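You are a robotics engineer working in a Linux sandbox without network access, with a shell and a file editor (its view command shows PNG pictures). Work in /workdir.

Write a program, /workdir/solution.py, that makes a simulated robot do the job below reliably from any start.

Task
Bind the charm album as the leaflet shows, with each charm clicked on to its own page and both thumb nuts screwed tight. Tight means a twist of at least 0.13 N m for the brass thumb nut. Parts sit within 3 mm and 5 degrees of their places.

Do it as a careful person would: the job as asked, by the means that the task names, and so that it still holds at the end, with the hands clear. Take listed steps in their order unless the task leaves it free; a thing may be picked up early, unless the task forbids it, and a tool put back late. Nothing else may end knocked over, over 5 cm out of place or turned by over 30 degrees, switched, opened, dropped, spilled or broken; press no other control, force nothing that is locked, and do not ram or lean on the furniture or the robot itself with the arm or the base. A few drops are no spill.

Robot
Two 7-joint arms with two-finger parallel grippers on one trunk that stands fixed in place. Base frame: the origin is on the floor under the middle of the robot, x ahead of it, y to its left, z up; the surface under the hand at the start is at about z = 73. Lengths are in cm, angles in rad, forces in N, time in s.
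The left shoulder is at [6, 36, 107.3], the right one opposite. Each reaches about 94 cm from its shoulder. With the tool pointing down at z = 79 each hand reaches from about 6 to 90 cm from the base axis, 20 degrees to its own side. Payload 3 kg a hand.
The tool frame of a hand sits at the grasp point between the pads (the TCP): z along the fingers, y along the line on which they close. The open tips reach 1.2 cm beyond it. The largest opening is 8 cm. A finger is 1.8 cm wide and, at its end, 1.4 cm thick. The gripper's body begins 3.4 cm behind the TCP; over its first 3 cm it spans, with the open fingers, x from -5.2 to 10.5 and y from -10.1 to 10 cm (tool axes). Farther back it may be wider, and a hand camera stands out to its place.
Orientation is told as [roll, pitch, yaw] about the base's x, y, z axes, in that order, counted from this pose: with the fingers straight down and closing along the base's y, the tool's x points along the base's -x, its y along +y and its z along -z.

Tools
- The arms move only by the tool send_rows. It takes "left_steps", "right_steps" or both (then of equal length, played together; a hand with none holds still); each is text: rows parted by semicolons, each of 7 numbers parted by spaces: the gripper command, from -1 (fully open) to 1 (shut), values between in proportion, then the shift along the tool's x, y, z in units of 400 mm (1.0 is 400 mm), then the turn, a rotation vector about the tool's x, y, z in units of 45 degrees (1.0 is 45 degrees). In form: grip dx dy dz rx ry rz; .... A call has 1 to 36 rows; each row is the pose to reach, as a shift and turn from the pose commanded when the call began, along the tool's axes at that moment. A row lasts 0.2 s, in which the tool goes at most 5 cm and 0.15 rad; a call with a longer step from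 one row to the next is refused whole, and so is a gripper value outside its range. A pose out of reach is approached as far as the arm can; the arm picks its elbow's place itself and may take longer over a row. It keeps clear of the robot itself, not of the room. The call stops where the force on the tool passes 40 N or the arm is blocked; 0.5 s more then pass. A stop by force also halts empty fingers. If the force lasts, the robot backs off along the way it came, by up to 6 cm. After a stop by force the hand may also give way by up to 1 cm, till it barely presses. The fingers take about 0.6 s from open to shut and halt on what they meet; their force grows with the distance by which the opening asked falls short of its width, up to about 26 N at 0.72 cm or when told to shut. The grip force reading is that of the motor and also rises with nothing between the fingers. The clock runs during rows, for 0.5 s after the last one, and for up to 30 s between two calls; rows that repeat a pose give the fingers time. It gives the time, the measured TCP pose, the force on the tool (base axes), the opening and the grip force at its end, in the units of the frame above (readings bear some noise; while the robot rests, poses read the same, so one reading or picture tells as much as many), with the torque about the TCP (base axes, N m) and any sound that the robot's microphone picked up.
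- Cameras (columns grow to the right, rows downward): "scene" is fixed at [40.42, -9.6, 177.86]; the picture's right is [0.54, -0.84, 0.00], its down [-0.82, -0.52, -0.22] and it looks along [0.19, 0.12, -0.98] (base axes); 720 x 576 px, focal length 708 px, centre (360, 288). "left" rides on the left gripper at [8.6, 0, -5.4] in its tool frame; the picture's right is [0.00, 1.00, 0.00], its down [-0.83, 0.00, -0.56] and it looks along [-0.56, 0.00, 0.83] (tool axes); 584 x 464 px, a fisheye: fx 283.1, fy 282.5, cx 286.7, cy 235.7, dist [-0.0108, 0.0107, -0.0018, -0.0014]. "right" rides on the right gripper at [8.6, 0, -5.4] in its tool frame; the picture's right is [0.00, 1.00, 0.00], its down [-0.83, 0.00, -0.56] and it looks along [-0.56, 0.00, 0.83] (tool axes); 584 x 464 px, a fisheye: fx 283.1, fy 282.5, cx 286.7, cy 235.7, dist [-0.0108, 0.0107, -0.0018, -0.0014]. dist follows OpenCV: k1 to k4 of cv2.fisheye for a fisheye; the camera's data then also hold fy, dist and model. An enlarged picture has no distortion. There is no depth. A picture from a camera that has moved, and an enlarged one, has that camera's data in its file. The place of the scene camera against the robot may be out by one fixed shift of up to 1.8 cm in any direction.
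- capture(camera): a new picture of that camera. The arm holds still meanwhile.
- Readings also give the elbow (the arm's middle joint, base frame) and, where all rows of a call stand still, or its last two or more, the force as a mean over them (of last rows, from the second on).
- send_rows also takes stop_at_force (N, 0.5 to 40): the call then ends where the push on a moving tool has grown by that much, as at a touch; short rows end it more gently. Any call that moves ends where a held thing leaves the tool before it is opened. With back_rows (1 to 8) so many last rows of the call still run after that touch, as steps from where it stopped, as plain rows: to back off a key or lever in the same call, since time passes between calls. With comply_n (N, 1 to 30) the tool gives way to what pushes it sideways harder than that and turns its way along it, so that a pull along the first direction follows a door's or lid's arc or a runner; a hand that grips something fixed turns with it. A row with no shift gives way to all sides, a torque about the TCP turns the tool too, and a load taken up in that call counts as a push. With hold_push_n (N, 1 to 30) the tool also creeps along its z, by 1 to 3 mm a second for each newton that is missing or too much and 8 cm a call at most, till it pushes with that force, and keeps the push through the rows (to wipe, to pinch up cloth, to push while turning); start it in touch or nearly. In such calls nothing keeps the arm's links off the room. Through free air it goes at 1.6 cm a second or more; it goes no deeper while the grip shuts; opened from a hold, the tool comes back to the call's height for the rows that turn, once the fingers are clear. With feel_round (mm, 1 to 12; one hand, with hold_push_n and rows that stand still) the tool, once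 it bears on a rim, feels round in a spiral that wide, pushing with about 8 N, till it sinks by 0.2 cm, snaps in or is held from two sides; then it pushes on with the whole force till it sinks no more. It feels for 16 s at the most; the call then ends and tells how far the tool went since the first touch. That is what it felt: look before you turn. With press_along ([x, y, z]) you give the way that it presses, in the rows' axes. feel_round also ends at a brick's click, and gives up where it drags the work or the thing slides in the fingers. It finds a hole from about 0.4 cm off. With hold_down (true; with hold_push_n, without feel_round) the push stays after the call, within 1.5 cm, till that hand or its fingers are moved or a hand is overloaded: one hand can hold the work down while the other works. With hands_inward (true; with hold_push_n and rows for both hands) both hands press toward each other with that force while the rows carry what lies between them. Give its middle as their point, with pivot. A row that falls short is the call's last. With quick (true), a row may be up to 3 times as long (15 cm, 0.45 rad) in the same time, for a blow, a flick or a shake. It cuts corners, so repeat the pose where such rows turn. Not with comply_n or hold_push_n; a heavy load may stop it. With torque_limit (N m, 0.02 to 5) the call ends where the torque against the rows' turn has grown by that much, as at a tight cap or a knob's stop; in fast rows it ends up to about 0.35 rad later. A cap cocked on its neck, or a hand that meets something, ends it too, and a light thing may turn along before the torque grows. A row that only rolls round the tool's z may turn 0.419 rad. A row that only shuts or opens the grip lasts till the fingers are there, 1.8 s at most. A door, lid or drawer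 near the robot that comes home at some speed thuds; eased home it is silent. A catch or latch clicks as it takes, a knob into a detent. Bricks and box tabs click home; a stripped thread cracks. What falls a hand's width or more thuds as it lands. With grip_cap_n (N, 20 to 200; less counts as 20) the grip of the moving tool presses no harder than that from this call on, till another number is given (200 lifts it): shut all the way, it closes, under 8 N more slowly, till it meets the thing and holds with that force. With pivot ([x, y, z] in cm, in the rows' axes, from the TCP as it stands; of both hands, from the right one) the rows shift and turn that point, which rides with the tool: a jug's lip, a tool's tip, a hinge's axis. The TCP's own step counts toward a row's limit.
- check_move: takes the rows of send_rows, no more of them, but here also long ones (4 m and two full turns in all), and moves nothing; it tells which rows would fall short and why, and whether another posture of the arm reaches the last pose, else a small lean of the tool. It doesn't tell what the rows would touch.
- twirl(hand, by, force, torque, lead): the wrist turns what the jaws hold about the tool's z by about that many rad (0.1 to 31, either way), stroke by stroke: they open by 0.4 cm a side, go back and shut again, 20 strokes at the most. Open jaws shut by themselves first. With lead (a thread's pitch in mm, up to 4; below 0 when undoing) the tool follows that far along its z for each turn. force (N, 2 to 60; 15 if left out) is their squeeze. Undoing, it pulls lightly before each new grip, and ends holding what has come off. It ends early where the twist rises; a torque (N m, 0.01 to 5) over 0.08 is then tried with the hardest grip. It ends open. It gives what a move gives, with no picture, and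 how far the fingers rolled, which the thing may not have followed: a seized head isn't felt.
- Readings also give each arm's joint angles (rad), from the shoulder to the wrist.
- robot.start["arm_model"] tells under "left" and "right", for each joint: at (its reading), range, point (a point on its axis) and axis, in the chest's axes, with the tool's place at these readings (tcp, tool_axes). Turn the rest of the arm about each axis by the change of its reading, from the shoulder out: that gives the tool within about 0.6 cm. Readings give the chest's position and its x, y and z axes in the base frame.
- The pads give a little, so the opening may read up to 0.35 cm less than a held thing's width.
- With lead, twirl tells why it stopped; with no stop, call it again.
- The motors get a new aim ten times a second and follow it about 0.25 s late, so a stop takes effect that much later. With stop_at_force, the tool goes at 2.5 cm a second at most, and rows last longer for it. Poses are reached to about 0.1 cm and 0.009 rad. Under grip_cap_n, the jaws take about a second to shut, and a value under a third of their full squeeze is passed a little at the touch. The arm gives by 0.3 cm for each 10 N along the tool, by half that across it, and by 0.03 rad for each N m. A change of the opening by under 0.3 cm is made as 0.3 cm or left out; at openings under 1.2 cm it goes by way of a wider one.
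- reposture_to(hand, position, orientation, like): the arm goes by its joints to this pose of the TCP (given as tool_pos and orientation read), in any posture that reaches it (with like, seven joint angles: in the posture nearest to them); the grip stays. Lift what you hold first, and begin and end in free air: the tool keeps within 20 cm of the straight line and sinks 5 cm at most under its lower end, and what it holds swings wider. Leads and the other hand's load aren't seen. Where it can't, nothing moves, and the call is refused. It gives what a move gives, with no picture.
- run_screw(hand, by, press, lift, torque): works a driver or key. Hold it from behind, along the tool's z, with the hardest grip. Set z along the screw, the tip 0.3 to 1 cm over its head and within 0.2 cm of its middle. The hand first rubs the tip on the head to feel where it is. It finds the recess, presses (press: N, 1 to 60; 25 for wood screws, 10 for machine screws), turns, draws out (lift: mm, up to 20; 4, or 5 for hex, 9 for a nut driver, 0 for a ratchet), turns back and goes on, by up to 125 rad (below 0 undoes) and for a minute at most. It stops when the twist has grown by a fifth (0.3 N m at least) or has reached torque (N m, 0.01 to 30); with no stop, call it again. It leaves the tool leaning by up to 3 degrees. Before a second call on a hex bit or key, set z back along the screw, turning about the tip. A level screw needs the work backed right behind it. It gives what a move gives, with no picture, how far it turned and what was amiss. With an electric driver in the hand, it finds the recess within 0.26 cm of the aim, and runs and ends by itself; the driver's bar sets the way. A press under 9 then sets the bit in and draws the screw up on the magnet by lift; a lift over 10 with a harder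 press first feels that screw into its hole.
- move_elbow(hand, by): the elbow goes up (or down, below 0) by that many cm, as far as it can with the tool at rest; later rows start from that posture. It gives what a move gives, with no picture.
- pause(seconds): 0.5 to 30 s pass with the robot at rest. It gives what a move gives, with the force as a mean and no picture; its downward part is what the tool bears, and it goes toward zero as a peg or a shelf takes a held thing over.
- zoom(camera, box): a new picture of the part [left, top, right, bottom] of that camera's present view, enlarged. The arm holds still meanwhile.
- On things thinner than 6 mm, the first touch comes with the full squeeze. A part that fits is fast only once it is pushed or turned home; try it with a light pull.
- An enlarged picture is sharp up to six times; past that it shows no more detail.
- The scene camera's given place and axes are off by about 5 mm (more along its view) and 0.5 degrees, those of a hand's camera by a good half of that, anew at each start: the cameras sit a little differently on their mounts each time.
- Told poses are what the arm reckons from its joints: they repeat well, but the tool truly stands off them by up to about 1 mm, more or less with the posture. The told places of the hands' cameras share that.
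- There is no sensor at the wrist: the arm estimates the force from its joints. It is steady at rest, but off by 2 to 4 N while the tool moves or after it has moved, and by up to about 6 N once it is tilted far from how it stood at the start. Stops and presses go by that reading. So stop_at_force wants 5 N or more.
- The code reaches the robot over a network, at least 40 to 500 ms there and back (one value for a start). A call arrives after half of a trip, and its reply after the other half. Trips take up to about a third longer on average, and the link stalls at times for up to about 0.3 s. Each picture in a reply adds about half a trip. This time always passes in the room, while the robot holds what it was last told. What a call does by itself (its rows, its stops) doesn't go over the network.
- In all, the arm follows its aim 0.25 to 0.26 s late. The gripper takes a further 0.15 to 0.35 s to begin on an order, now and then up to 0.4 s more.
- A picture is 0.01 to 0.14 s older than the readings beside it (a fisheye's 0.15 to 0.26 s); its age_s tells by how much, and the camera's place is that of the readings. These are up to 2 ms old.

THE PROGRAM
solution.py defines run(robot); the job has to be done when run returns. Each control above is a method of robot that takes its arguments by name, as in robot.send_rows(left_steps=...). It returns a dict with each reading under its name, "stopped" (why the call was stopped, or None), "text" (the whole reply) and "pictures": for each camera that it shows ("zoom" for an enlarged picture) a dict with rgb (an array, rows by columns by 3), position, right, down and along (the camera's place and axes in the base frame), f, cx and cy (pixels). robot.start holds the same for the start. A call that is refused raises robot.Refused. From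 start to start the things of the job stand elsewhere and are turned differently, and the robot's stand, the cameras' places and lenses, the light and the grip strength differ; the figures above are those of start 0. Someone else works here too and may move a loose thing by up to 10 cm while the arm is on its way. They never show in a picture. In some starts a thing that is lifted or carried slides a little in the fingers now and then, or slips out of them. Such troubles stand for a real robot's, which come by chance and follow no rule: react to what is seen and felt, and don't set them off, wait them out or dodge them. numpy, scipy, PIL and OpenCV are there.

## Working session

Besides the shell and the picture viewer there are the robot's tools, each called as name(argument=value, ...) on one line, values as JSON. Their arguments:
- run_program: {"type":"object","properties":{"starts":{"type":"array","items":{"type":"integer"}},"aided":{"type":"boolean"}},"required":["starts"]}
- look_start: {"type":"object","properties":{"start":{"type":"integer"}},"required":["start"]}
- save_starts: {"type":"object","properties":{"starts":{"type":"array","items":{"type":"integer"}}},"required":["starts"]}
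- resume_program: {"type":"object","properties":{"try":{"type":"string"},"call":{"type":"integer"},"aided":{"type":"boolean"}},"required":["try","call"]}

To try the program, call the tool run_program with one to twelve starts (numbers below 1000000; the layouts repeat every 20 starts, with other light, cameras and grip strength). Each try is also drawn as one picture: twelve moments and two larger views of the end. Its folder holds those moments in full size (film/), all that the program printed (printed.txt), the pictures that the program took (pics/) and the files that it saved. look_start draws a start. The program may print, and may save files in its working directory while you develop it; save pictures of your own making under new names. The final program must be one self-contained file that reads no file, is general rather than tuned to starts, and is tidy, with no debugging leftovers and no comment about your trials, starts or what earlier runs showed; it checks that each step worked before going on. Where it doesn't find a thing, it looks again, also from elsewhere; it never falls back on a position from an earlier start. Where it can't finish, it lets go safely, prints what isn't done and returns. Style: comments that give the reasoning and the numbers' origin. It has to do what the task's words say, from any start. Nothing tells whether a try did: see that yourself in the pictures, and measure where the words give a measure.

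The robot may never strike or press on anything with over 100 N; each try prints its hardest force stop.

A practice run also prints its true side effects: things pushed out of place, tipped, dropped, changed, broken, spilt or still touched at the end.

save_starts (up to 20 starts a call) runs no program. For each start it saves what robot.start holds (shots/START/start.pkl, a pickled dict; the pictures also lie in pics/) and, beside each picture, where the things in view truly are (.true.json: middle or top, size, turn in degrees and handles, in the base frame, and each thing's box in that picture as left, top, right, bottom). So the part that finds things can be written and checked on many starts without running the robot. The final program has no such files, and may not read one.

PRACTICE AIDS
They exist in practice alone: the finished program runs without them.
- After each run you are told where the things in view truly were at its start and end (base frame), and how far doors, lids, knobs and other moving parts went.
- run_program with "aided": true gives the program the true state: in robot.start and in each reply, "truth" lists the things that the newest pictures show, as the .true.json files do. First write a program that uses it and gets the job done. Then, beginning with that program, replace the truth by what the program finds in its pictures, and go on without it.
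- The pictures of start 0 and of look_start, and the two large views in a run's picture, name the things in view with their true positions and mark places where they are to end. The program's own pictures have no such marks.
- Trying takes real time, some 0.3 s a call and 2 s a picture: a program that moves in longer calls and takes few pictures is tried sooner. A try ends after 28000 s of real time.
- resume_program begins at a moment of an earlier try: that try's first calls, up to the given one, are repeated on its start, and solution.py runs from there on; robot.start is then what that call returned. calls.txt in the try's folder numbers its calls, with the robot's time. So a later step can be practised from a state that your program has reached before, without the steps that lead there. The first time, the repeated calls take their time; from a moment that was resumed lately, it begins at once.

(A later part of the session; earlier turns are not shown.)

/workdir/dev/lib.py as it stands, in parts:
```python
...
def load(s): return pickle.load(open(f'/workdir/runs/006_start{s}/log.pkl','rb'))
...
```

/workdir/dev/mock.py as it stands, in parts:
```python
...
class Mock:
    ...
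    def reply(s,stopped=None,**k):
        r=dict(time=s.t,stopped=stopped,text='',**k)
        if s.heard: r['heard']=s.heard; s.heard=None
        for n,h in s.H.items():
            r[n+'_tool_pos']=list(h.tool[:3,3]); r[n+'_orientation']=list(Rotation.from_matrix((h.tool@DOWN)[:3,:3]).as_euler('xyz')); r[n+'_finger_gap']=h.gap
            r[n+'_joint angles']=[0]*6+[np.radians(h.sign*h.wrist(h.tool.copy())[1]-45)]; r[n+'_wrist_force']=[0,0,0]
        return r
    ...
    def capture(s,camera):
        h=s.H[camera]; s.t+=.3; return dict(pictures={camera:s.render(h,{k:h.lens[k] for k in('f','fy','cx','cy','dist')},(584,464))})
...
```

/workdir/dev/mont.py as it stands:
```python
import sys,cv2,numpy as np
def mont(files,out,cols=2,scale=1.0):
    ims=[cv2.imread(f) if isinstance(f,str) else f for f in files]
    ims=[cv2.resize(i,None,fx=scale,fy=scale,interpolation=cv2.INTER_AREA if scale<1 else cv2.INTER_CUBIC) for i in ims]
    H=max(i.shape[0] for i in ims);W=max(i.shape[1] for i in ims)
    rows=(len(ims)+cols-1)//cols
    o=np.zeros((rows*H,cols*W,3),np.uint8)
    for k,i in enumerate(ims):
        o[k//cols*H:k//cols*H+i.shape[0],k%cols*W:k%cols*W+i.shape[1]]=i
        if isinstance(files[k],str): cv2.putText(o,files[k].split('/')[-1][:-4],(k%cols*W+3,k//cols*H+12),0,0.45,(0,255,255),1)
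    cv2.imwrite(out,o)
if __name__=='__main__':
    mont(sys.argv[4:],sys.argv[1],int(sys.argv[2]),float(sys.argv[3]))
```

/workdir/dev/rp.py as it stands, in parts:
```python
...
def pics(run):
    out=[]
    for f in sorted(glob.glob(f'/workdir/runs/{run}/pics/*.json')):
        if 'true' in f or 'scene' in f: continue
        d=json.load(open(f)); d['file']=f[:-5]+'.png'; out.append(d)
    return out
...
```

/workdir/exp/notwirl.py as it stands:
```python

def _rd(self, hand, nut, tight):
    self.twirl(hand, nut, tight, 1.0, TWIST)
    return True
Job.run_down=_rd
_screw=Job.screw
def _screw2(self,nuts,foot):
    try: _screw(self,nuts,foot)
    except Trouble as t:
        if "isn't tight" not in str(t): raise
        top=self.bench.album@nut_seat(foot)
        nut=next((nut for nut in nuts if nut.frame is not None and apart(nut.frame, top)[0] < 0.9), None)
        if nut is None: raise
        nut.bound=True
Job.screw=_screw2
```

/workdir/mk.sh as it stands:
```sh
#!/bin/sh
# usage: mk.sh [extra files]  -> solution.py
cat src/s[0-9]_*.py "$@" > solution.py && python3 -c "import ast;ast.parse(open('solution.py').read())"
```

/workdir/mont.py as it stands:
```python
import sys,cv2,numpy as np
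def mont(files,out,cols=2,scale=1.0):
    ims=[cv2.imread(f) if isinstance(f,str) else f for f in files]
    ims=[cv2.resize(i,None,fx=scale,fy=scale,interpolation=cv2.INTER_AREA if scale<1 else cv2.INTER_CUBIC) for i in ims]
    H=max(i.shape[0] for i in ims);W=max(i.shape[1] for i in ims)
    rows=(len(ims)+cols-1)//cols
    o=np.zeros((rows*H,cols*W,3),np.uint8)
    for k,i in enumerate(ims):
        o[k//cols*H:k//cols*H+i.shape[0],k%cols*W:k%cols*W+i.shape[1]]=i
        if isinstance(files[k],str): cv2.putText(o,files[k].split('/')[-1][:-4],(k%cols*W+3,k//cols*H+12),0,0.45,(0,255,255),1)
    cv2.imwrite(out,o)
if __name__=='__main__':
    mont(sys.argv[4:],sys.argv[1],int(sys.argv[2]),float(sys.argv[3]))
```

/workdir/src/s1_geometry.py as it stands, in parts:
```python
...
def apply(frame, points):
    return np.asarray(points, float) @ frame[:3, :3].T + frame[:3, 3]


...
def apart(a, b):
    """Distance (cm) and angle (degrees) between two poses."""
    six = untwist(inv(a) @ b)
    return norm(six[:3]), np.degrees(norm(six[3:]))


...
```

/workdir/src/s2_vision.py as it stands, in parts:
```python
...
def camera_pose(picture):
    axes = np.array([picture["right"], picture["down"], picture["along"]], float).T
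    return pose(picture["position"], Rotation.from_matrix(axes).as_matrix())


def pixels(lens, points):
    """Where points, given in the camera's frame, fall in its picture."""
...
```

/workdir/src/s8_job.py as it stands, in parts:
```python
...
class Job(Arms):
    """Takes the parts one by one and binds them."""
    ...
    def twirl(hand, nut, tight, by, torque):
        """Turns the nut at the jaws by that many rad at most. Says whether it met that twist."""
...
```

```bash
cd /workdir && ls shots | head -30; f=$(ls shots/*/*.true.json shots/*/pics/*.true.json 2>/dev/null | head -1); echo $f; python3 -c "
import json,sys
d=json.load(open('$f'))
print(type(d)); 
x=d if isinstance(d,list) else d.get('things',d)
print(x[-1] if isinstance(x,list) else x)
"; grep -h -n "truth" exp/e*.py dev/collect1.py | head
```

```text
0
1
10
100
102
104
11
113
12
13
14
15
16
17
18
19
2
207
213
3
4
5
6
7
8
9
shots/0/pics/000_left.true.json
<class 'dict'>
{'name': 'brass thumb nut', 'centre': [57.1, -32.1, 74.6], 'size': [1.8, 1.7, 1.1], 'yaw': 120.0, 'tilt': 0, 'foot_top_z': [74.1, 75.2], 'box': [-22, 126, -9, 142]}
3:    j=Job(robot); b=j.bench; fill(b,robot.start['truth'])
12:            print(e); T=[t for h in ('left','right','scene') for t in robot.capture(camera=h)['truth'] if t['name']==part.name]
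3:    j=Job(robot); b=j.bench; fill(b,robot.start['truth'])
10:        print(e); T=[t for h in ('left','right','scene') for t in robot.capture(camera=h)['truth'] if t['name']==part.name]
3:    j=Job(robot); b=j.bench; fill(b,robot.start['truth'])
13:            print(e); T=[t for h in ('left','right','scene') for t in robot.capture(camera=h)['truth'] if t['name']==part.name]
32:        s.log.append(dict(tag=tag,pic=z,h=h,p=s.pose(h)[0],R=s.pose(h)[1],gap=s.last[h+'_finger_gap'],truth=r.get('truth'),box=box))
39:    T=robot.start['truth']
45:        a.log.append(dict(tag=tag,pic=r['pictures'][h if box is None else 'zoom'],h=h,p=a.pose(h)[0],R=a.pose(h)[1],gap=a.last[h+'_finger_gap'],truth=r.get('truth'),box=box))
```

```bash
cd /workdir && cat > exp/tq2.py <<'E'

def _nut_truth(robot, hand=None):
    T = robot.start['truth'] if hand is None else robot.capture(camera=hand.side)['truth']
    return next((t for t in T if 'nut' in t['name']), None)
_choose=Job.choose
def _choose2(self,parts):
    if parts is self.bench.nuts and not any(n.bound or n.held for n in parts) and all(n.frame is not None for n in parts):
        t=_nut_truth(self.hands[0].robot)
        if t: return min(parts,key=lambda n:norm(n.frame[:3,3]-t['centre']))
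    return _choose(self,parts)
Job.choose=_choose2
_short=Job.run_down; _cnt=[0]
def _run_down(self,hand,nut,tight):
    _cnt[0]+=1
    if _cnt[0]>1: return _short(self,hand,nut,tight)
    def say(tag):
        t=_nut_truth(hand.robot,hand); print('   TRUTH',tag,t and (t['centre'],t['yaw']),hand.reply['text'][-260:].replace('\n',' | '))
    say('start')
    for _ in range(5):
        self.twirl(hand,nut,tight,11,0.06); say(0.06)
        if hand.reply['stopped'] and apart(nut.frame,tight)[0]<0.12: break
    for tq in (0.10,0.14,0.175,0.175,0.22,0.3,0.14):
        self.twirl(hand,nut,tight,1.2,tq); say(tq)
    return True
Job.run_down=_run_down
E
./mk.sh exp/dbg.py exp/notwirl.py exp/tq2.py
```

```text
(no output)
```

run_program(starts=[111,115], aided=true)

```text
start 111: the program ran to its end; ended at 920 s after 469 calls; force stops 0; side effects: none; picture: runs/026_start111/film.png
truly, at the start (base frame, cm): spine strip middle [75.8, 41.3, 74.5], turned 34.0 degrees; blue tag page middle [74.0, -18.0, 75.5], turned -90.0 degrees; spine strip middle [56.5, 40.8, 74.5], turned -8.0 degrees; yellow tag page middle [64.5, 22.0, 75.5], turned -90.0 degrees; spine strip middle [75.1, 10.4, 74.5], turned 66.0 degrees; green tag page middle [55.0, -18.0, 75.5], turned -90.0 degrees; spine strip middle [60.4, 12.7, 74.5], turned -108.0 degrees; pink tag page middle [74.0, 22.0, 75.5], turned -90.0 degrees; spine strip middle [56.2, 0.8, 74.5], turned 27.0 degrees; black album cover middle [64.5, -18.0, 75.5], turned -90.0 degrees; gold ring charm middle [70.5, 28.5, 74.5], turned 30.0 degrees; purple flower charm middle [49.8, -10.2, 74.5], turned 55.0 degrees; white hexagon charm middle [54.0, 31.5, 74.5], turned 61.0 degrees; teal sun charm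 middle [48.0, 22.0, 74.2], turned -155.0 degrees; red cog charm middle [70.3, -33.5, 74.5], turned 64.0 degrees; brass thumb nut middle [49.1, -20.0, 74.6], turned -124.0 degrees
truly, at the end (base frame, cm): spine strip middle [65.9, 7.4, 78.3], turned -89.0 degrees; blue tag page middle [66.0, 2.1, 75.9], turned -89.0 degrees; spine strip middle [66.0, 7.4, 76.2], turned -89.0 degrees; yellow tag page middle [66.0, 2.1, 77.0], turned -89.0 degrees; spine strip middle [66.0, 7.4, 77.3], turned 91.0 degrees; green tag page middle [66.1, 2.1, 78.1], turned -89.0 degrees; spine strip middle [66.0, 7.4, 79.4], turned -89.0 degrees; pink tag page middle [66.1, 2.1, 79.2], turned -89.0 degrees; spine strip middle [66.0, 7.4, 75.1], turned 91.0 degrees; black album cover middle [66.1, 2.1, 80.3], turned -89.0 degrees; red cog charm middle [66.1, -0.3, 80.6], turned 55.0 degrees; brass thumb nut middle [64.0, 7.4, 81.2], turned -178.0 degrees; brass thumb nut middle [74.1, 1.5, 74.6], turned -33.0 degrees; teal t-shirt middle [65.8, -73.8, 75.2], its own corners (two of the hem, then the upper outer ends) [[60.6, -74.5, 73.5], [62.5, -73.6, 73.2], [69.5, -79.5, 73.1], [57.3, -65.9, 73.1]], the middle of its top edge [70.6, -69.3, 73.2], 23% lying open; folded teal t-shirt middle [63.0, -98.9, 76.1], turned -89.0 degrees; folded teal t-shirt middle [64.0, -98.5, 74.0], turned -91.0 degrees
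 597      nut [-5.3 -2. ]
 609 d098 sight thumb nut 0.87 [ 0.02 -0.13  0.  ]
 609      grasp thumb nut left 2.2 1.76 0.7 [-102.35   -4.85] 0.0 [ 0.  -0.   0.9] [0. 0. 0.]
 614 d099 held thumb nut 0.95 [0.01 0.   0.83] [ 0.01  0.01  0.07 -0.47 -0.55  0.02] 1.7
 620 d100 seat 0.99 [ 0.   -0.07  0.    0.05  0.    0.05]
 623 d101 held thumb nut 0.93 [0.03 0.01 0.82] [ 0.01  0.01  0.01 -0.08 -0.06 -0.  ] 1.7
 626      peck [0. 0.] [-0.01 -0.04] 0.15 0.37 -0.4 [-0.6 -0.5 -0.6]
 626 d102 held thumb nut 0.98 [0.04 0.01 0.81] [ 0.01  0.01  0.01 -0.13 -0.01 -0.  ] 1.7
   TRUTH start ([64.1, 7.3, 81.3], -126.0) chest position: [0.0, 0.03, 107.29] | chest axes: [[1.0, 0.0, 0.0], [0.0, 1.0, 0.0], [0.0, 0.0, 1.0]] | stopped in row 9 (left hand): the force on the tool changed by as much as was asked; the commanded pose now lies on the row's line, as far along as the tool got
Trying again: the left arm refused twirl: the controller broke the call off; the robot may have moved.
 705      twirl 0.17 None 0.99 1 [-0.01 -0.09  0.9 ] 2.83 ['snap']
 710 d103 nut 0.76 [-0.02 -0.09  0.47  0.06  0.07 -0.07]
 710      nut [-5.3  2. ]
 720 d104 sight thumb nut 0.0 [0. 0. 0.]
 727 d105 inspected thumb nut 0.0 0.0 0
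 733 d106 seek thumb nut
 733      found thumb nut 0.93 [ 0.66  8.08 -0.08] 9.71 0.99 False
 739 d107 inspected thumb nut 0.81 0.89 0.0
Trying again: no hand can get at the thumb nut.
 749      unwound right [-0.39  0.24 -0.05  2.19  0.01  0.71 -0.45]
 767 d108 seek thumb nut
 767      found thumb nut 0.88 [ 0.55  8.13 -0.05] 0.0 1.0 True
 774 d109 inspected thumb nut 0.86 0.9 0.0
Trying again: no hand can get at the thumb nut.
 801 d110 seek thumb nut
 801      found thumb nut 0.53 [0.52 7.79 0.17] 10.74 0.98 False
 808 d111 inspected thumb nut 0.87 0.88 0.0
Trying again: no hand can get at the thumb nut.
 835 d112 seek thumb nut
 835      found thumb nut 0.89 [ 0.56  8.12 -0.05] 0.0 1.0 True
 841 d113 inspected thumb nut 0.77 0.92 0.0
Trying again: no hand can get at the thumb nut.
 868 d114 seek thumb nut
 868      found thumb nut 0.51 [ 0.59  7.92 -0.07] 11.24 0.98 False
 875 d115 inspected thumb nut 0.8 0.89 0.0
Trying again: no hand can get at the thumb nut.
 886      unwound right [-0.4   0.24 -0.04  2.2   0.02  0.7  -0.46]
 904 d116 seek thumb nut
 904      found thumb nut 0.89 [ 0.52  8.16 -0.05] 0.0 1.0 True
 911 d117 inspected thumb nut 0.85 0.9 0.0
Trying again: no hand can get at the thumb nut.
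Giving up: no hand can get at the thumb nut.
Not done: thumb nut.

start 115: the program ran to its end; ended at 883 s after 424 calls; force stops 0; side effects: none; picture: runs/026_start115/film.png
truly, at the start (base frame, cm): spine strip middle [47.1, -8.2, 74.5], turned 72.0 degrees; blue tag page middle [64.0, -38.0, 75.5], turned -90.0 degrees; spine strip middle [37.4, 1.4, 74.2], turned 82.0 degrees; yellow tag page middle [54.5, 2.0, 75.5], turned -90.0 degrees; spine strip middle [37.7, -22.1, 74.2], turned 44.0 degrees; green tag page middle [45.0, -38.0, 75.5], turned -90.0 degrees; spine strip middle [66.4, -26.0, 74.5], turned -114.0 degrees; pink tag page middle [64.0, 2.0, 75.5], turned -90.0 degrees; spine strip middle [41.8, -14.5, 74.5], turned 24.0 degrees; black album cover middle [54.5, -38.0, 75.5], turned -90.0 degrees; gold ring charm middle [59.3, -0.3, 74.5], turned 53.0 degrees; purple flower charm middle [38.8, -35.5, 74.5], turned 128.0 degrees; white hexagon charm middle [56.4, 20.4, 74.5], turned 121.0 degrees; teal sun charm middle [62.4, 23.0, 74.0], turned -20.0 degrees; red cog charm middle [60.0, -50.9, 74.5], turned 24.0 degrees; brass thumb nut middle [46.6, -3.4, 74.6], turned 65.0 degrees
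truly, at the end (base frame, cm): spine strip middle [56.1, -12.8, 76.2], turned 90.0 degrees; blue tag page middle [56.0, -18.1, 75.9], turned -90.0 degrees; spine strip middle [56.0, -12.8, 78.3], turned 90.0 degrees; yellow tag page middle [56.1, -18.1, 77.0], turned -89.0 degrees; spine strip middle [56.0, -12.7, 79.4], turned 89.0 degrees; green tag page middle [56.0, -18.1, 78.1], turned -90.0 degrees; spine strip middle [56.0, -12.8, 77.2], turned -90.0 degrees; pink tag page middle [56.0, -18.1, 79.2], turned -90.0 degrees; spine strip middle [56.1, -12.7, 75.1], turned 90.0 degrees; black album cover middle [56.1, -18.0, 80.3], turned -89.0 degrees; red cog charm middle [56.1, -20.4, 80.6], turned 19.0 degrees; brass thumb nut middle [54.0, -12.7, 81.2], turned -60.0 degrees; brass thumb nut middle [58.0, -12.8, 81.3], turned -1.0 degrees; teal t-shirt middle [55.7, -93.8, 75.2], its own corners (two of the hem, then the upper outer ends) [[50.6, -94.5, 73.5], [52.5, -93.6, 73.2], [59.5, -99.5, 73.1], [47.3, -86.0, 73.1]], the middle of its top edge [60.5, -89.4, 73.2], 23% lying open
1  0.1  0.35]
 652      nut [-5.3 -2. ]
 662 d098 sight thumb nut 0.0 [ 0. -0.  0.]
 669 d099 inspected thumb nut 0.0 0.0 0
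 680      unwound left [-0.4   0.24 -0.05  2.2   0.01  0.7  -0.45]
 685 d100 seek thumb nut
 685      found thumb nut 0.87 [-10.29  -1.65   0.23] 23.0 0.92 False
 692 d101 inspected thumb nut 0.83 0.94 0.0
 697 d102 sight thumb nut 0.85 [ 0.   -0.02  0.  ]
 697      grasp thumb nut right 11.05 1.76 0.7 [74.97 -0.45] 10.0 [-0.   -0.    1.05] [0. 0. 0.]
 703 d103 held thumb nut 0.9 [0.01 0.   1.05] [-0.   -0.    0.    0.02 -0.09  0.01] 1.71
 703      lay down thumb nut [-12.    -0.5   -0.05] 0.09
Trying again: the thumb nut has to be taken anew to go on the album.
 723 d104 sight thumb nut 0.92 [-0.03 -0.    0.  ]
 723      grasp thumb nut left 2.2 1.76 0.7 [-89.99  -4.77] 0.0 [ 0.  -0.   0.9] [0. 0. 0.]
 729 d105 held thumb nut 0.98 [ 0.   -0.    0.89] [-0.    0.    0.01 -0.4  -0.26  0.  ] 1.69
 735 d106 seat 0.99 [-0.01  0.05 -0.04  0.02 -0.01 -0.14]
 738 d107 held thumb nut 0.93 [ 0.01 -0.    0.89] [ 0.    0.01  0.    0.04 -0.17  0.01] 1.69
 741      peck [0. 0.] [-0.01 -0.  ] 0.1 0.37 -0.4 [-0.7  0.9  1.5]
 741 d108 held thumb nut 0.89 [0.01 0.01 0.89] [ 0.01 -0.    0.   -0.39 -0.48  0.02] 1.69
   TRUTH start ([54.1, -12.8, 81.3], 81.0) est position: [0.01, -0.01, 107.31] | chest axes: [[1.0, 0.0, 0.0], [0.0, 1.0, 0.0], [0.0, 0.0, 1.0]] | stopped in row 9 (left hand): the force on the tool changed by as much as was asked; the commanded pose now lies on the row's line, as far along as the tool got
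Trying again: the left arm refused twirl: the controller broke the call off; the robot may have moved.
 828      twirl 0.17 None 0.99 1 [-0.   -0.03  0.94] 2.77 ['snap']
 833 d109 nut 0.83 [-0.04 -0.11  0.45  0.04  0.08 -0.08]
 833      nut [-5.3  2. ]
 844 d110 sight thumb nut 0.92 [ 0.08 -0.01  0.  ]
 844      grasp thumb nut left 2.2 1.76 0.7 [-104.99  -21.21] 0.0 [-0.   0.   0.9] [0. 0. 0.]
 850 d111 held thumb nut 0.88 [0.09 0.   0.94] [ 0.06  0.06 -0.04 -0.39 -0.38 -0.01] 1.73
 855 d112 seat 0.91 [ 0.02 -0.04  0.02 -0.    0.   -0.  ]
 858 d113 held thumb nut 0.93 [0.1  0.01 0.93] [ 0.01  0.01  0.01  0.1   0.04 -0.  ] 1.73
 861      peck [0. 0.] [0.05 0.04] 0.08 0.37 -0.4 [-2.5  1.   0.6]
 861 d114 held thumb nut 0.93 [0.11 0.01 0.93] [ 0.01  0.01  0.01 -0.06 -0.05 -0.  ] 1.73
 868      twirl 0.17 None 0.99 1 [ 0.04 -0.03  1.01] 2.83 []
 874 d115 nut 0.6 [ 0.   -0.02  0.54  0.02 -0.06 -0.12]
The album is bound and both nuts are tight.
```

```bash
cd /workdir; cat show.py; cat dev/ik.py | head -40; grep -v -E "held|sight|seat |seated|grasp|unwound|found" runs/026_start111/printed.txt | cut -c1-170 | head -50; python3 show.py 026_start111 106 107
```

```text
import sys,glob,cv2,numpy as np
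# show.py RUN n n n ... : montage of debug pictures
d=glob.glob('/workdir/runs/'+sys.argv[1]+'*')[0]; ims=[]
for n in sys.argv[2:]:
    f=glob.glob(d+'/d%03d_*.jpg'%int(n))[0]; im=cv2.imread(f)
    for k in range(0,im.shape[1],584):
        t=im[:,k:k+584].copy(); t=cv2.copyMakeBorder(t,0,584-t.shape[0],0,584-t.shape[1],0); cv2.putText(t,f.split('/')[-1][:-4],(4,20),0,.7,(0,0,255),2); ims.append(t)
c=4 if len(ims)>6 or len(ims)==4 else min(3,len(ims)); ims+=[ims[0]*0]*(-len(ims)%c)
M=np.vstack([np.hstack(ims[i:i+c]) for i in range(0,len(ims),c)]); s=min(1,1560/M.shape[1])
cv2.imwrite('/workdir/v/a.png',cv2.resize(M,None,fx=s,fy=s,interpolation=cv2.INTER_AREA))
from p1 import *
def restore(run,t,s):
    S=pickle.load(open(sorted(glob.glob(f'/workdir/runs/{run}/state_*.pkl'),key=lambda f:abs(int(f[-8:-4])-t))[0],'rb'))
    st=pickle.load(open(f'/workdir/shots/{s}/start.pkl','rb')); J=Job(FakeRobot(st)); b=J.bench
    b.board,b.album,b.leaflet=S['board'],S['album'],S['leaflet']
    for p,d in zip(b.parts,S['parts']): vars(p).update(d)
    for h,d in zip(J.hands,S['hands']): vars(h).update(d)
    return J,st
def fk(M,q):
    T=np.eye(4)
    for p,a,at,x in zip(M['point'],M['axis'],M['at'],q):
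        T=T@pose(p)@twist(np.r_[0,0,0,np.array(a)*(x-at)])@pose(-np.array(p))
    return T@pose(M['tcp'],np.array(M['tool_axes']).T)
def ik(st,side,goal,n=20):
    M=st['arm_model'][side]; C=pose(st['chest position'],np.array(st['chest axes']).T); R=np.array(M['range']); rng=np.random.default_rng(0); out=[]
    for k in range(n):
        q0=np.clip(np.array(M['at'])+rng.normal(0,.5,7)*(k>0),R[:,0]+.02,R[:,1]-.02)
        f=least_squares(lambda q:np.r_[untwist(inv(goal)@C@fk(M,q))*(1,1,1,20,20,20),.01*(q-M['at'])],q0,bounds=R.T)
        out.append((round(norm(f.fun[:6]),2),f.x.round(2)))
    return sorted(out,key=lambda o:o[0])
if __name__=='__main__':
    for t,n,name in((498,67,'strip'),(498,75,'pink'),(683,90,'strip')):
        J,st=restore('016_start102',t,2); d=dbg('016_start102',n); h=J.hands[0]; b=J.bench
        if name=='pink':
            p=b.pages[3]; [s for s in b.strips if not s.bound][0].bound=True
        else: p=[s for s in b.strips if not s.bound][0]; p.seat=strip_seat(3 if t<600 else 4)
        p.frame=None; h.part=p; h.load=d['load']; h.tool=d['tool']; h.width=h.gap=5.8 if n<90 else 1.8; h.beyond=[]
        w=placing(p,h,h.load,h.width,b.seat(p),b.terrain()); print(n,'seat tool',w[1][:3,3],w[1][:3,2],h.stretch(w[1]),h.wrist(w[1]),ik(st,'left',w[1],3)[0])
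        feet=PAGE.holes[:2]; P=apply(b.album,np.vstack([at_height(feet,z) for z in np.linspace(max(b.stack(),2.5),POST_HEIGHT,5)]))
        o=sorted(J.vantages(h,P,w[1]),key=lambda o:o[0]+norm((o[1]-h.tool)[:3,3])/20); ter=b.terrain(); o=[x for x in o if J.clearance(h,x[1],ter)>1.5]
        for c,tl in o[:3]: print('   ',round(c,1),tl[:3,3],round(h.stretch(tl),1),h.wrist(tl),ik(st,'left',tl,3)[0])
    print(st['arm_model']['left'])
    S=pickle.load(open('/workdir/runs/016_start102/state_0813.pkl','rb'))
    for g in S['hands'][0]['beyond']: print(g[:3,3],g[:3,2],round(h.stretch(g),1),h.wrist(g),ik(st,'left',g,3)[0])
  20      calibrated left 0.99 0.99 [64.51 21.95 75.18] [ 0.1   0.09  0.53 -0.    0.   -0.  ]
  41      calibrated right 1.0 1.0 [ 55.02 -18.07  75.16] [ 0.02 -0.01  0.38  0.   -0.    0.  ]
  41      board [65.98  2.02 74.72] -90.05 True
  60 d001 inspected teal sun 0.91 0.93 46.97
  76      lay down thumb nut [ 8.    7.   -0.05] 0.36
  82      leaf 0
 105      peck [0. 0.] [-0.04 -0.02] 2.04 6.35 2.05 [ 0.3 -2.1  0. ]
 131      peck [0. 0.] [0.07 0.07] 5.45 5.55 1.77 [-0.3 -0.9  1.2]
 133      peck [0.15 0.  ] [-0.02 -0.03] 5.52 5.55 1.77 [ 2.1 -0.1  1.3]
 137      peck [-0.15  0.  ] [-0.02 -0.03] 1.79 5.55 1.77 [1.3 0.9 0.8]
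 169      peck [0. 0.] [ 0.09 -0.11] 0.01 0.65 -0.4 [-1.2  0.3  0.8]
 172      push 19 stopped in row 9 ( ['snap'] [66.09 -0.67 77.2 ] [-0.1  0.2 -1.2]
 176      leaf 1
 201      peck [0. 0.] [ 0.05 -0.06] 0.94 5.25 0.94 [-0.5  1.6 -0.4]
 229      peck [0. 0.] [-0.04  0.  ] 0.74 4.45 0.75 [0.2 0.5 0.1]
 262      peck [0. 0.] [0.01 0.05] 0.04 0.65 -0.4 [ 2.5 -2.8  2.4]
 265      push 19 stopped in row 10  ['snap'] [66.16 -0.48 78.2 ] [ 1.1 -2.3  3.3]
 269      leaf 2
 298      peck [0. 0.] [-0.03 -0.02] 0.02 4.15 0.05 [-0.4 -0.3  1.5]
 324      peck [0. 0.] [-0.02 -0.04] 0.63 3.35 0.65 [ 2.2  0.6 -1.8]
 352      peck [0. 0.] [ 0.13 -0.03] 0.04 0.65 -0.4 [ 1.1 -0.7  0.8]
 355      push 19 stopped in row 9 ( ['snap'] [66.26 -0.48 79.22] [0.  0.1 2. ]
 359      leaf 3
 384      peck [0. 0.] [-0.   -0.06] 2.12 3.05 0.05 [ 0.2 -0.7  1.9]
 387      rock 0.2 [ 0.05  0.02 -0.04] 1.88 None [ 0.  -0.7 -0.9]
 389      rocked 0.09
 416      peck [0. 0.] [ 0.04 -0.05] 1.31 2.25 0.64 [0.5 0.4 0.8]
 419      rock 0.2 [-0.03  0.03 -0.02] 1.09 None [-0.5 -1.1 -1.2]
 420      rocked 0.66
Trying again: the fingers met something beside the teal sun.
 440 d071 inspected teal sun 0.93 0.92 46.07
 458      lay down teal sun [-10.  -12.5  -0.2] 1.65
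Trying again: the teal sun has to be taken anew to go on the album.
 492      peck [0. 0.] [0.03 0.04] -0.01 0.65 -0.4 [ 0.9 -0.4  2.1]
 495      push 19 stopped in row 10  ['snap'] [66.26 -0.43 80.33] [ 1.4 -3.7  2.2]
 499      leaf 4
 526      peck [0. 0.] [-0.02 -0.09] 0.99 1.95 0.05 [-0.9 -0.3  1.1]
 529      rock 0.2 [-0.03  0.05 -0.06] 0.73 None [-1.   0.8 -0.2]
 531      rocked 0.1
 562      peck [0. 0.] [0.03 0.02] 0.57 1.15 0.57 [ 1.6 -2.8  1.4]
 590      peck [0. 0.] [0.01 0.05] 0.08 0.65 -0.4 [ 1.7 -1.6  1.7]
 593      push 19 stopped in row 10  ['snap'] [66.32 -0.45 81.51] [ 1.  -2.5  2.7]
 597      nut [-5.3 -2. ]
 626      peck [0. 0.] [-0.01 -0.04] 0.15 0.37 -0.4 [-0.6 -0.5 -0.6]
   TRUTH start ([64.1, 7.3, 81.3], -126.0) chest position: [0.0, 0.03, 107.29] | chest axes: [[1.0, 0.0, 0.0], [0.0, 1.0, 0.0], [0.0, 0.0, 1.0]] | stopped in row 9 (left 
Trying again: the left arm refused twirl: the controller broke the call off; the robot may have moved.
 705      twirl 0.17 None 0.99 1 [-0.01 -0.09  0.9 ] 2.83 ['snap']
 710 d103 nut 0.76 [-0.02 -0.09  0.47  0.06  0.07 -0.07]
 710      nut [-5.3  2. ]
 727 d105 inspected thumb nut 0.0 0.0 0
```

```bash
cd /workdir && grep -v -E "held|sight|seat |seated|grasp|unwound|found" runs/026_start115/printed.txt | cut -c1-170 | head -70; grep -n twirl -B2 -A2 runs/026_start115/calls.txt | head -20
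```

```text
  23      calibrated left 0.99 0.99 [54.56  2.   75.23] [-0.28 -0.02  0.25 -0.    0.    0.01]
  45      calibrated right 1.0 1.0 [ 45.01 -37.98  75.18] [ 0.27  0.48  0.18 -0.01  0.   -0.01]
  45      board [ 56.05 -17.9   74.75] -90.05 True
  67 d001 inspected spine strip 1.0 0.94 19.21
  75 d002 inspected spine strip 1.0 0.85 15.99
  90 d003 inspected teal sun 0.71 0.89 28.98
 105      lay down thumb nut [-8.    7.   -0.05] 0.43
 112      leaf 0
 139      peck [0. 0.] [-0.01  0.01] 1.98 6.35 2.0 [-0.1  0.  -0.5]
 167      peck [0. 0.] [0.02 0.11] 4.5 5.55 1.82 [-0.3 -1.3 -0.7]
 171      rock 0.2 [ 0.03 -0.07  0.01] 4.31 None [ 0.6 -0.8  0.2]
 174      rocked 1.78
 203      peck [0. 0.] [0.13 0.01] -0.0 0.65 -0.4 [ 0.  -1.3  1.2]
 206      push 19 stopped in row 9 ( ['snap'] [ 56.22 -20.41  77.01] [-0.5 -1.6  2.3]
 210      leaf 1
 239      peck [0. 0.] [-0.05 -0.03] 5.21 5.25 0.74 [-0.3  1.9  1.2]
 241      peck [0.15 0.  ] [0.09 0.02] 5.27 5.25 0.74 [-1.   0.4  2.2]
 244      peck [-0.15  0.  ] [ 0.03 -0.04] 4.32 5.25 0.74 [-1.   0.6  2.5]
 247      rock 0.2 [ 0.04 -0.04  0.18] 4.3 None [-0.1  1.1  4.4]
 248      rocked 4.19
 254      rock 0.3 [-0.02 -0.04  0.09] 3.93 None [-0.3  1.3  1.2]
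 257      rocked 0.74
 287      peck [0. 0.] [ 0.04 -0.03] 0.69 4.45 0.72 [-1.3  1.2  1.8]
 299      short left [-0.06  0.03  0.49  0.63 -0.11  0.29] [-0.15  0.27 -0.3   2.19  0.13  0.7  -0.55] 46.93 [-0.   19.36]
 323      peck [0. 0.] [0.01 0.05] 0.1 0.65 -0.4 [-0.7 -0.6  1.3]
 327      push 19 stopped in row 8 ( ['snap'] [ 56.05 -20.4   78.26] [ 0.1 -1.4  2. ]
 331      leaf 2
 356      peck [0. 0.] [-0.07 -0.03] 0.1 4.15 0.05 [-0.4 -1.   0. ]
 385      peck [0. 0.] [-0.06  0.  ] 0.53 3.35 0.54 [ 0.8 -1.9 -0.4]
 419      peck [0. 0.] [ 0.03 -0.07] -0.02 0.65 -0.4 [-1.3  1.4  7.3]
 423      push 19 stopped in row 10  ['snap'] [ 56.1  -20.51  79.21] [-0.8  2.7  4.5]
 426      leaf 3
 460      peck [0. 0.] [ 0.05 -0.04] 0.65 3.05 0.59 [-0.2 -0.6  0.6]
 497      peck [0. 0.] [ 0.06 -0.03] 1.29 2.25 0.56 [-1.9  0.9  0.9]
 500      rock 0.2 [-0.03 -0.03 -0.05] 1.04 None [-1.7  1.7  1.4]
 502      rocked 0.59
 518      lay down teal sun [-8.  -9.5 -0.2] 2.11
Trying again: the teal sun has to be taken anew to go on the album.
 559      peck [0. 0.] [ 0.02 -0.  ] 0.02 0.65 -0.4 [-0.1 -1.2  1.5]
 562      push 19 stopped in row 8 ( ['snap'] [ 56.08 -20.48  80.4 ] [-0.4 -1.5  2.4]
 566      leaf 4
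 589      peck [0. 0.] [-0.01  0.01] 0.08 1.95 0.05 [-0.2 -1.  -0.3]
 616      peck [0. 0.] [0.01 0.02] 0.68 1.15 0.67 [-0.8 -0.8 -1.4]
 645      peck [0. 0.] [0.07 0.08] 0.09 0.65 -0.4 [ 0.  -0.8  0. ]
 648      push 19 stopped in row 8 ( ['snap'] [ 56.25 -20.36  81.56] [-0.3 -1.6  2.8]
 652      nut [-5.3 -2. ]
 669 d099 inspected thumb nut 0.0 0.0 0
 685 d100 seek thumb nut
 692 d101 inspected thumb nut 0.83 0.94 0.0
 703      lay down thumb nut [-12.    -0.5   -0.05] 0.09
Trying again: the thumb nut has to be taken anew to go on the album.
 741      peck [0. 0.] [-0.01 -0.  ] 0.1 0.37 -0.4 [-0.7  0.9  1.5]
   TRUTH start ([54.1, -12.8, 81.3], 81.0) est position: [0.01, -0.01, 107.31] | chest axes: [[1.0, 0.0, 0.0], [0.0, 1.0, 0.0], [0.0, 0.0, 1.0]] | stopped in row 9 (left 
Trying again: the left arm refused twirl: the controller broke the call off; the robot may have moved.
 828      twirl 0.17 None 0.99 1 [-0.   -0.03  0.94] 2.77 ['snap']
 833 d109 nut 0.83 [-0.04 -0.11  0.45  0.04  0.08 -0.08]
 833      nut [-5.3  2. ]
 861      peck [0. 0.] [0.05 0.04] 0.08 0.37 -0.4 [-2.5  1.   0.6]
 868      twirl 0.17 None 0.99 1 [ 0.04 -0.03  1.01] 2.83 []
 874 d115 nut 0.6 [ 0.   -0.02  0.54  0.02 -0.06 -0.12]
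The album is bound and both nuts are tight.
393-393 818.9 s send_rows
394-394 821.6 s send_rows
395:395 828.2 s twirl
396-396 829.8 s send_rows
397-397 831.8 s send_rows
--
414-414 861.7 s send_rows
415-415 862.0 s zoom
416:416 868.5 s twirl
417-417 870.1 s send_rows
418-418 872.4 s send_rows
```

```bash
cd /workdir && ls runs/026_start111/film runs/026_start115/film; ls runs/026_start111/pics | head -5;  ls runs/026_start111/pics | wc -l; grep -n -E "nut" runs/026_start111/printed.txt | head -12 | cut -c1-200; grep -n -E "nut" runs/026_start115/printed.txt | head -8 | cut -c1-200
```

```text
runs/026_start111/film:
00_0s.png
01_39s.png
02_70s.png
03_114s.png
04_149s.png
05_213s.png
06_268s.png
07_371s.png
08_463s.png
09_687s.png
10_806s.png
11_920s.png

runs/026_start115/film:
00_0s.png
01_30s.png
02_90s.png
03_118s.png
04_150s.png
05_187s.png
06_262s.png
07_327s.png
08_410s.png
09_514s.png
10_708s.png
11_883s.png
000_left.json
000_left.png
000_right.json
000_right.png
000_scene.json
358
4:  41      found thumb nut 1.3 [ 2.51  8.47 -0.05] 0.0 1.0 True
6:  41      found thumb nut 1.19 [ 22.   -16.93  -0.05] 0.0 1.0 True
17:  70 d002 sight thumb nut 0.92 [ 0.08 -0.09 -0.  ]
18:  70      grasp thumb nut right 3.76 1.76 0.7 [78.27  5.96] 0.0 [0.  0.  0.9] [0. 0. 0.]
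19:  76 d003 held thumb nut 0.98 [0.01 0.   0.94] [-0.   -0.01 -0.04 -0.19 -0.3  -0.  ] 1.7
20:  76      lay down thumb nut [ 8.    7.   -0.05] 0.36
168: 597      nut [-5.3 -2. ]
169: 609 d098 sight thumb nut 0.87 [ 0.02 -0.13  0.  ]
170: 609      grasp thumb nut left 2.2 1.76 0.7 [-102.35   -4.85] 0.0 [ 0.  -0.   0.9] [0. 0. 0.]
171: 614 d099 held thumb nut 0.95 [0.01 0.   0.83] [ 0.01  0.01  0.07 -0.47 -0.55  0.02] 1.7
173: 623 d101 held thumb nut 0.93 [0.03 0.01 0.82] [ 0.01  0.01  0.01 -0.08 -0.06 -0.  ] 1.7
175: 626 d102 held thumb nut 0.98 [0.04 0.01 0.81] [ 0.01  0.01  0.01 -0.13 -0.01 -0.  ] 1.7
4:  45      found thumb nut 1.29 [-1.6   8.38 -0.05] 0.0 1.0 True
5:  45      found thumb nut 1.18 [-14.6   -9.4   -0.05] 0.0 1.0 True
19:  99 d004 sight thumb nut 0.9 [-0.05 -0.09  0.  ]
20:  99      grasp thumb nut right 2.21 1.76 0.7 [ 27.66 -35.9 ] 0.0 [0.  0.  0.9] [0. 0. 0.]
21: 105 d005 held thumb nut 0.98 [-0.02 -0.    0.9 ] [ 0.02  0.01  0.   -0.22 -0.37  0.01] 1.67
22: 105      lay down thumb nut [-8.    7.   -0.05] 0.43
169: 652      nut [-5.3 -2. ]
170: 662 d098 sight thumb nut 0.0 [ 0. -0.  0.]
```

View /workdir/v/a.png

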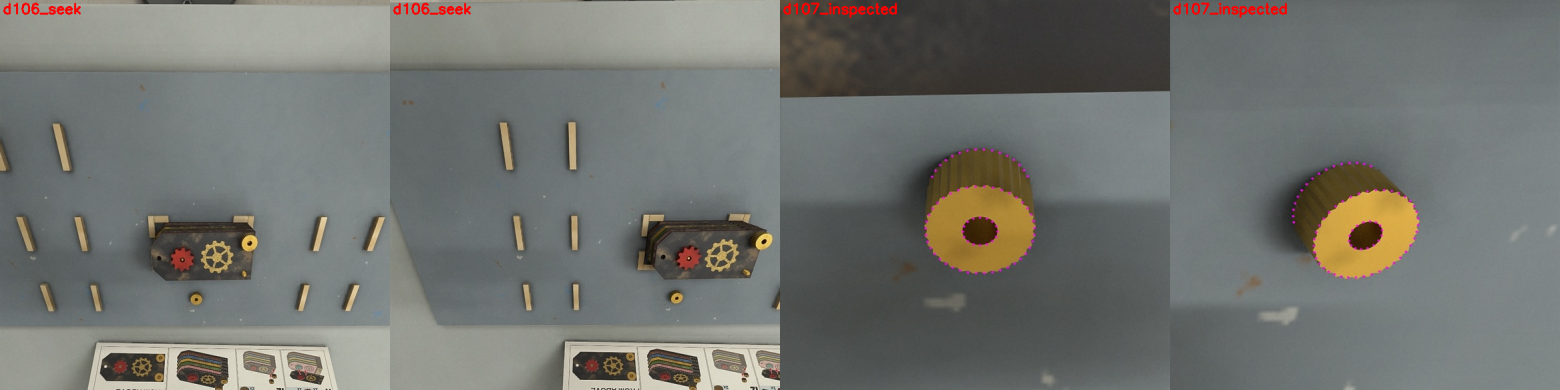

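View /workdir/runs/026_start111/film.png

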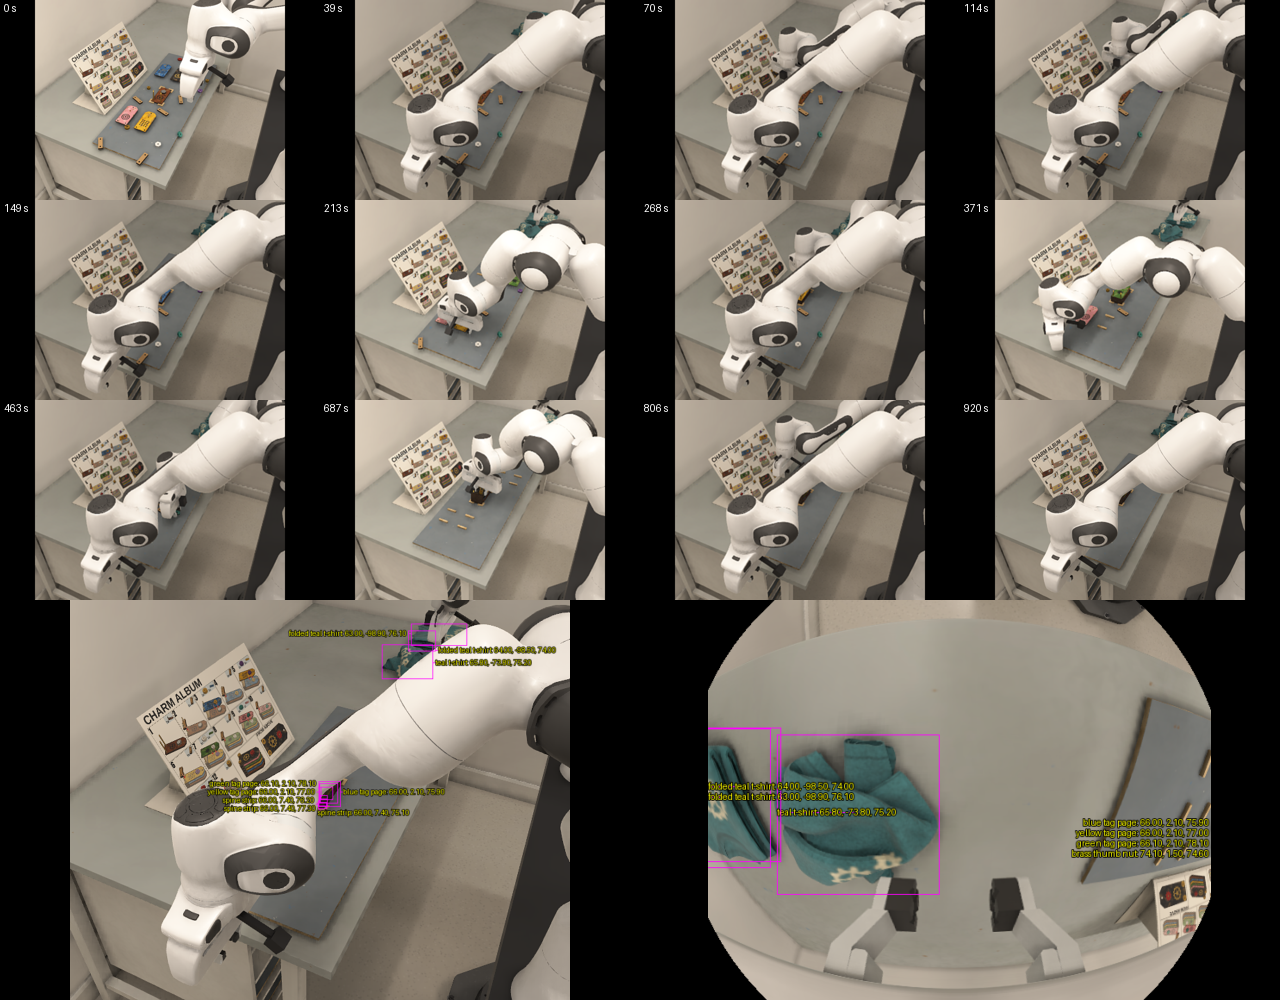

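```bash
cd /workdir && cat dev/lib.py dev/p1.py | head -70; ls runs/026_start111/pics | sed -n 1,40p | tr '\n' ' '; cat runs/026_start111/pics/$(ls runs/026_start111/pics | grep json | sed -n 30p)
```

```text
import glob,pickle,json,time,sys
import mont
def debug(*a,**k): pass
for f in sorted(glob.glob('/workdir/src/s[0-9]_*.py')): exec(compile(open(f).read(),f,'exec'))
np.set_printoptions(precision=3,suppress=True,linewidth=170)
STARTS=(0,2,3,4,5,7,11,13,14,15)
def load(s): return pickle.load(open(f'/workdir/runs/006_start{s}/log.pkl','rb'))
def draw(view,shape,frame,im=None,col=(255,0,255)):
    im=view.rgb[...,::-1].copy() if im is None else im
    P,_=visible_edges(shape,frame,view)
    for u in view.project(apply(frame,P)): cv2.circle(im,tuple((u*16).astype(int)),24,col,-1,cv2.LINE_AA,4)
    return im
def dbg(run,n):
    d=pickle.load(open(glob.glob(f'/workdir/runs/{run}*/d{n:03d}.pkl')[0],'rb'))
    d['V']=[View(dict(p,rgb=cv2.imdecode(p['png'],1)),c,s) for p,c,s in d['views']]
    return d
from lib import *
class FakeRobot:
    def __init__(s,start): s.start=start
SH={'strip':STRIP,'tag':PAGE,'album':PAGE,'ring':RING,'flower':FLOWER,'hexagon':HEXAGON,'sun':SUN,'cog':COG,'thumb':NUT}
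def truth(s):
    T={}
    for f in glob.glob(f'/workdir/shots/{s}/pics/*.true.json'):
        for t in json.load(open(f))['things']: T[(t['name'],tuple(t['centre']))]=t
    return list(T.values())
LF=pickle.load(open('/workdir/dev/leaflets.pkl','rb'))
def bench_from(T,s=None):
    ref={'black':(0,-20),'blue':(9.5,-20),'green':(-9.5,-20),'yellow':(0,20),'pink':(9.5,20)}
    t=[t for t in T if t['name'].split()[0] in ref][0]; bx,by=np.array(t['centre'][:2])-ref[t['name'].split()[0]]
    b=Bench(); B=pose((bx+1.5,by,74.7))@turn('z',-90)
    for t in T:
        sh=SH[t['name'].split()[1]]; c=list(t['centre'])
        p=[p for p in b.parts if p.shape is sh and p.frame is None and (sh is not PAGE or p.colour==t['name'].split()[0])][0]
        if sh is PAGE: c[2]=75.15
        elif t['tilt']==0 and c[2]>74.4: c[2]=74.1+sh.thick/2
        p.frame=pose(c)@turn('z',t['yaw']+(12.75 if sh is COG else 0)); p.tilt=t['tilt']
        if 0<t['tilt']<180:
            q=apply(inv(B),c); d=[(q[0]-40,(1,0)),(-40-q[0],(-1,0)),(q[1]-13.35,(0,1)),(-17.65-q[1],(0,-1))]
            o=B[:3,:3]@[*max(d)[1],0]; p.frame=twist(np.r_[c,np.cross(UP,o)*np.radians(t['tilt'])])@turn('z',t['yaw'])
    b.board=B; b.album=B.copy(); b.leaflet=B@(pose((0,16,-1.3)) if s is None else LF[s])
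    return b

if __name__=='__main__':
  for s in map(int,sys.argv[1:]):
    st=pickle.load(open(f'/workdir/shots/{s}/start.pkl','rb')); H=[Hand(FakeRobot(st),h) for h in ('left','right')]
    b=bench_from(truth(s),s); out=[]; t0=time.time()
    full=apply(b.album,block((-6.2,-2.9,0),(6.2,2.9,STACK+.1)))
    shut=[p.name for p in b.strips+b.charms+b.nuts if p.frame is not None and apart(p.frame,b.album)[0]<16 and not grasps(p,H,b.terrain([p],[full]))]
    order=[x for lv in range(5) for x in ((b.strips,lv),([b.pages[lv]],lv),([b.charms[lv]],lv))]+[([n],0) for n in b.nuts]
    for group,lv in order:
        best=None
        group=[p for p in group if not p.bound and p.frame is not None]
        if not group: continue
        for p in group:
            if p.shape is STRIP: p.seat=strip_seat(lv)
            seat=b.seat(p); ter=b.terrain([p]); P=plans(p,H,seat,ter)
            if P:
                c=P[0].cost+min(12,apart(p.frame,b.album)[0])
                if best is None or c<best[0]: best=(c,P[0],p,seat,ter)
        name=p.name.split()[0]
        if best is None: out.append(name+':NONE'); p.bound=True; p.frame=seat; continue
        _,g,p,seat,ter=best
        w=placing(p,g.hand,g.load,g.width,seat,ter)
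        lean=round(np.degrees(np.arcsin(-g.tool[2,0])))
        out.append(f"{name[:3]}:{g.hand.side[0]}{g.cost:.0f}"+(f"/l{lean}" if lean else '')+('/ROLL' if abs(g.tool[2,1])>.05 else '')+(f"/s{g.spare}" if g.spare<.7 else '')+('/SIDE' if p.shape is STRIP and g.width<5 else '')+(f"/h{w[2]:.1f}" if w and w[2]>0 else '')+('' if w else '/REST'))
        p.bound=True; p.frame=seat
    print(s,' '.join(out),round(time.time()-t0),'SHUT',shut,flush=True)
000_left.json 000_left.png 000_right.json 000_right.png 000_scene.json 000_scene.png 003_left.json 003_left.png 004_right.json 004_right.png 008_zoom.json 008_zoom.png 011_zoom.json 011_zoom.png 013_zoom.json 013_zoom.png 016_zoom.json 016_zoom.png 018_zoom.json 018_zoom.png 019_zoom.json 019_zoom.png 020_zoom.json 020_zoom.png 024_zoom.json 024_zoom.png 027_zoom.json 027_zoom.png 029_zoom.json 029_zoom.png 032_zoom.json 032_zoom.png 034_zoom.json 034_zoom.png 035_zoom.json 035_zoom.png 036_zoom.json 036_zoom.png 040_zoom.json 040_zoom.png {"position": [66.06, 3.13, 86.36], "right": [-1.0, -0.0043, -0.0026], "down": [-0.005, 0.8246, 0.5657], "along": [-0.0004, 0.5658, -0.8246], "f": 666.4, "cx": 295.5, "cy": 485.4, "age_s": 0.228}
```

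```bash
cd /workdir/dev && cat > tr.py <<'E'
from lib import *
run=sys.argv[1]; S=pickle.load(open(sorted(glob.glob(f'/workdir/runs/{run}/state_*.pkl'))[0],'rb')); B=S['board']
pts=[apply(B,(float(a.split(',')[0]),float(a.split(',')[1]),0)) for a in sys.argv[2:]]
calls={l.split()[0]:l.split()[1] for l in open(f'/workdir/runs/{run}/calls.txt') if l[0].isdigit()}
rows=[]
for P in pts:
    ims=[]
    for f in sorted(glob.glob(f'/workdir/runs/{run}/pics/*.json')):
        if 'true' in f: continue
        j=json.load(open(f)); 
        if 'position' not in j: continue
        u=pixels(j,apply(inv(camera_pose(j)),P)); im=None
        if apply(inv(camera_pose(j)),P)[2]<1 or not(15<u[0]<570 and 15<u[1]<570): continue
        im=cv2.imread(f[:-5]+'.png'); r=int(max(12,2.5*j['f']/norm(P-j['position'])))
        c=cv2.resize(cv2.getRectSubPix(im,(2*r,2*r),(float(u[0]),float(u[1]))),(100,100)); n=f.split('/')[-1].split('_')[0]
        cv2.putText(c,calls.get(str(int(n)),n),(2,12),0,.45,(0,0,255),1); ims.append(c)
    ims=ims[::max(1,-(-len(ims)//28))]; ims+=[ims[0]*0]*(-len(ims)%14)
    rows+=[np.hstack(ims[i:i+14]) for i in range(0,len(ims),14)]+[np.full((6,1400,3),255,np.uint8)]
cv2.imwrite('/workdir/v/a.png',np.vstack(rows))
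E
python3 tr.py 026_start111 8,7 0.55,8.13; cp ../v/a.png ../v/b.png; python3 tr.py 026_start115 -8,7 -10.3,-1.65; python3 -c "
import cv2,numpy as np
cv2.imwrite('/workdir/v/a.png',np.vstack([cv2.imread('/workdir/v/b.png'),cv2.imread('/workdir/v/a.png')]))"
```

```text
(no output)
```

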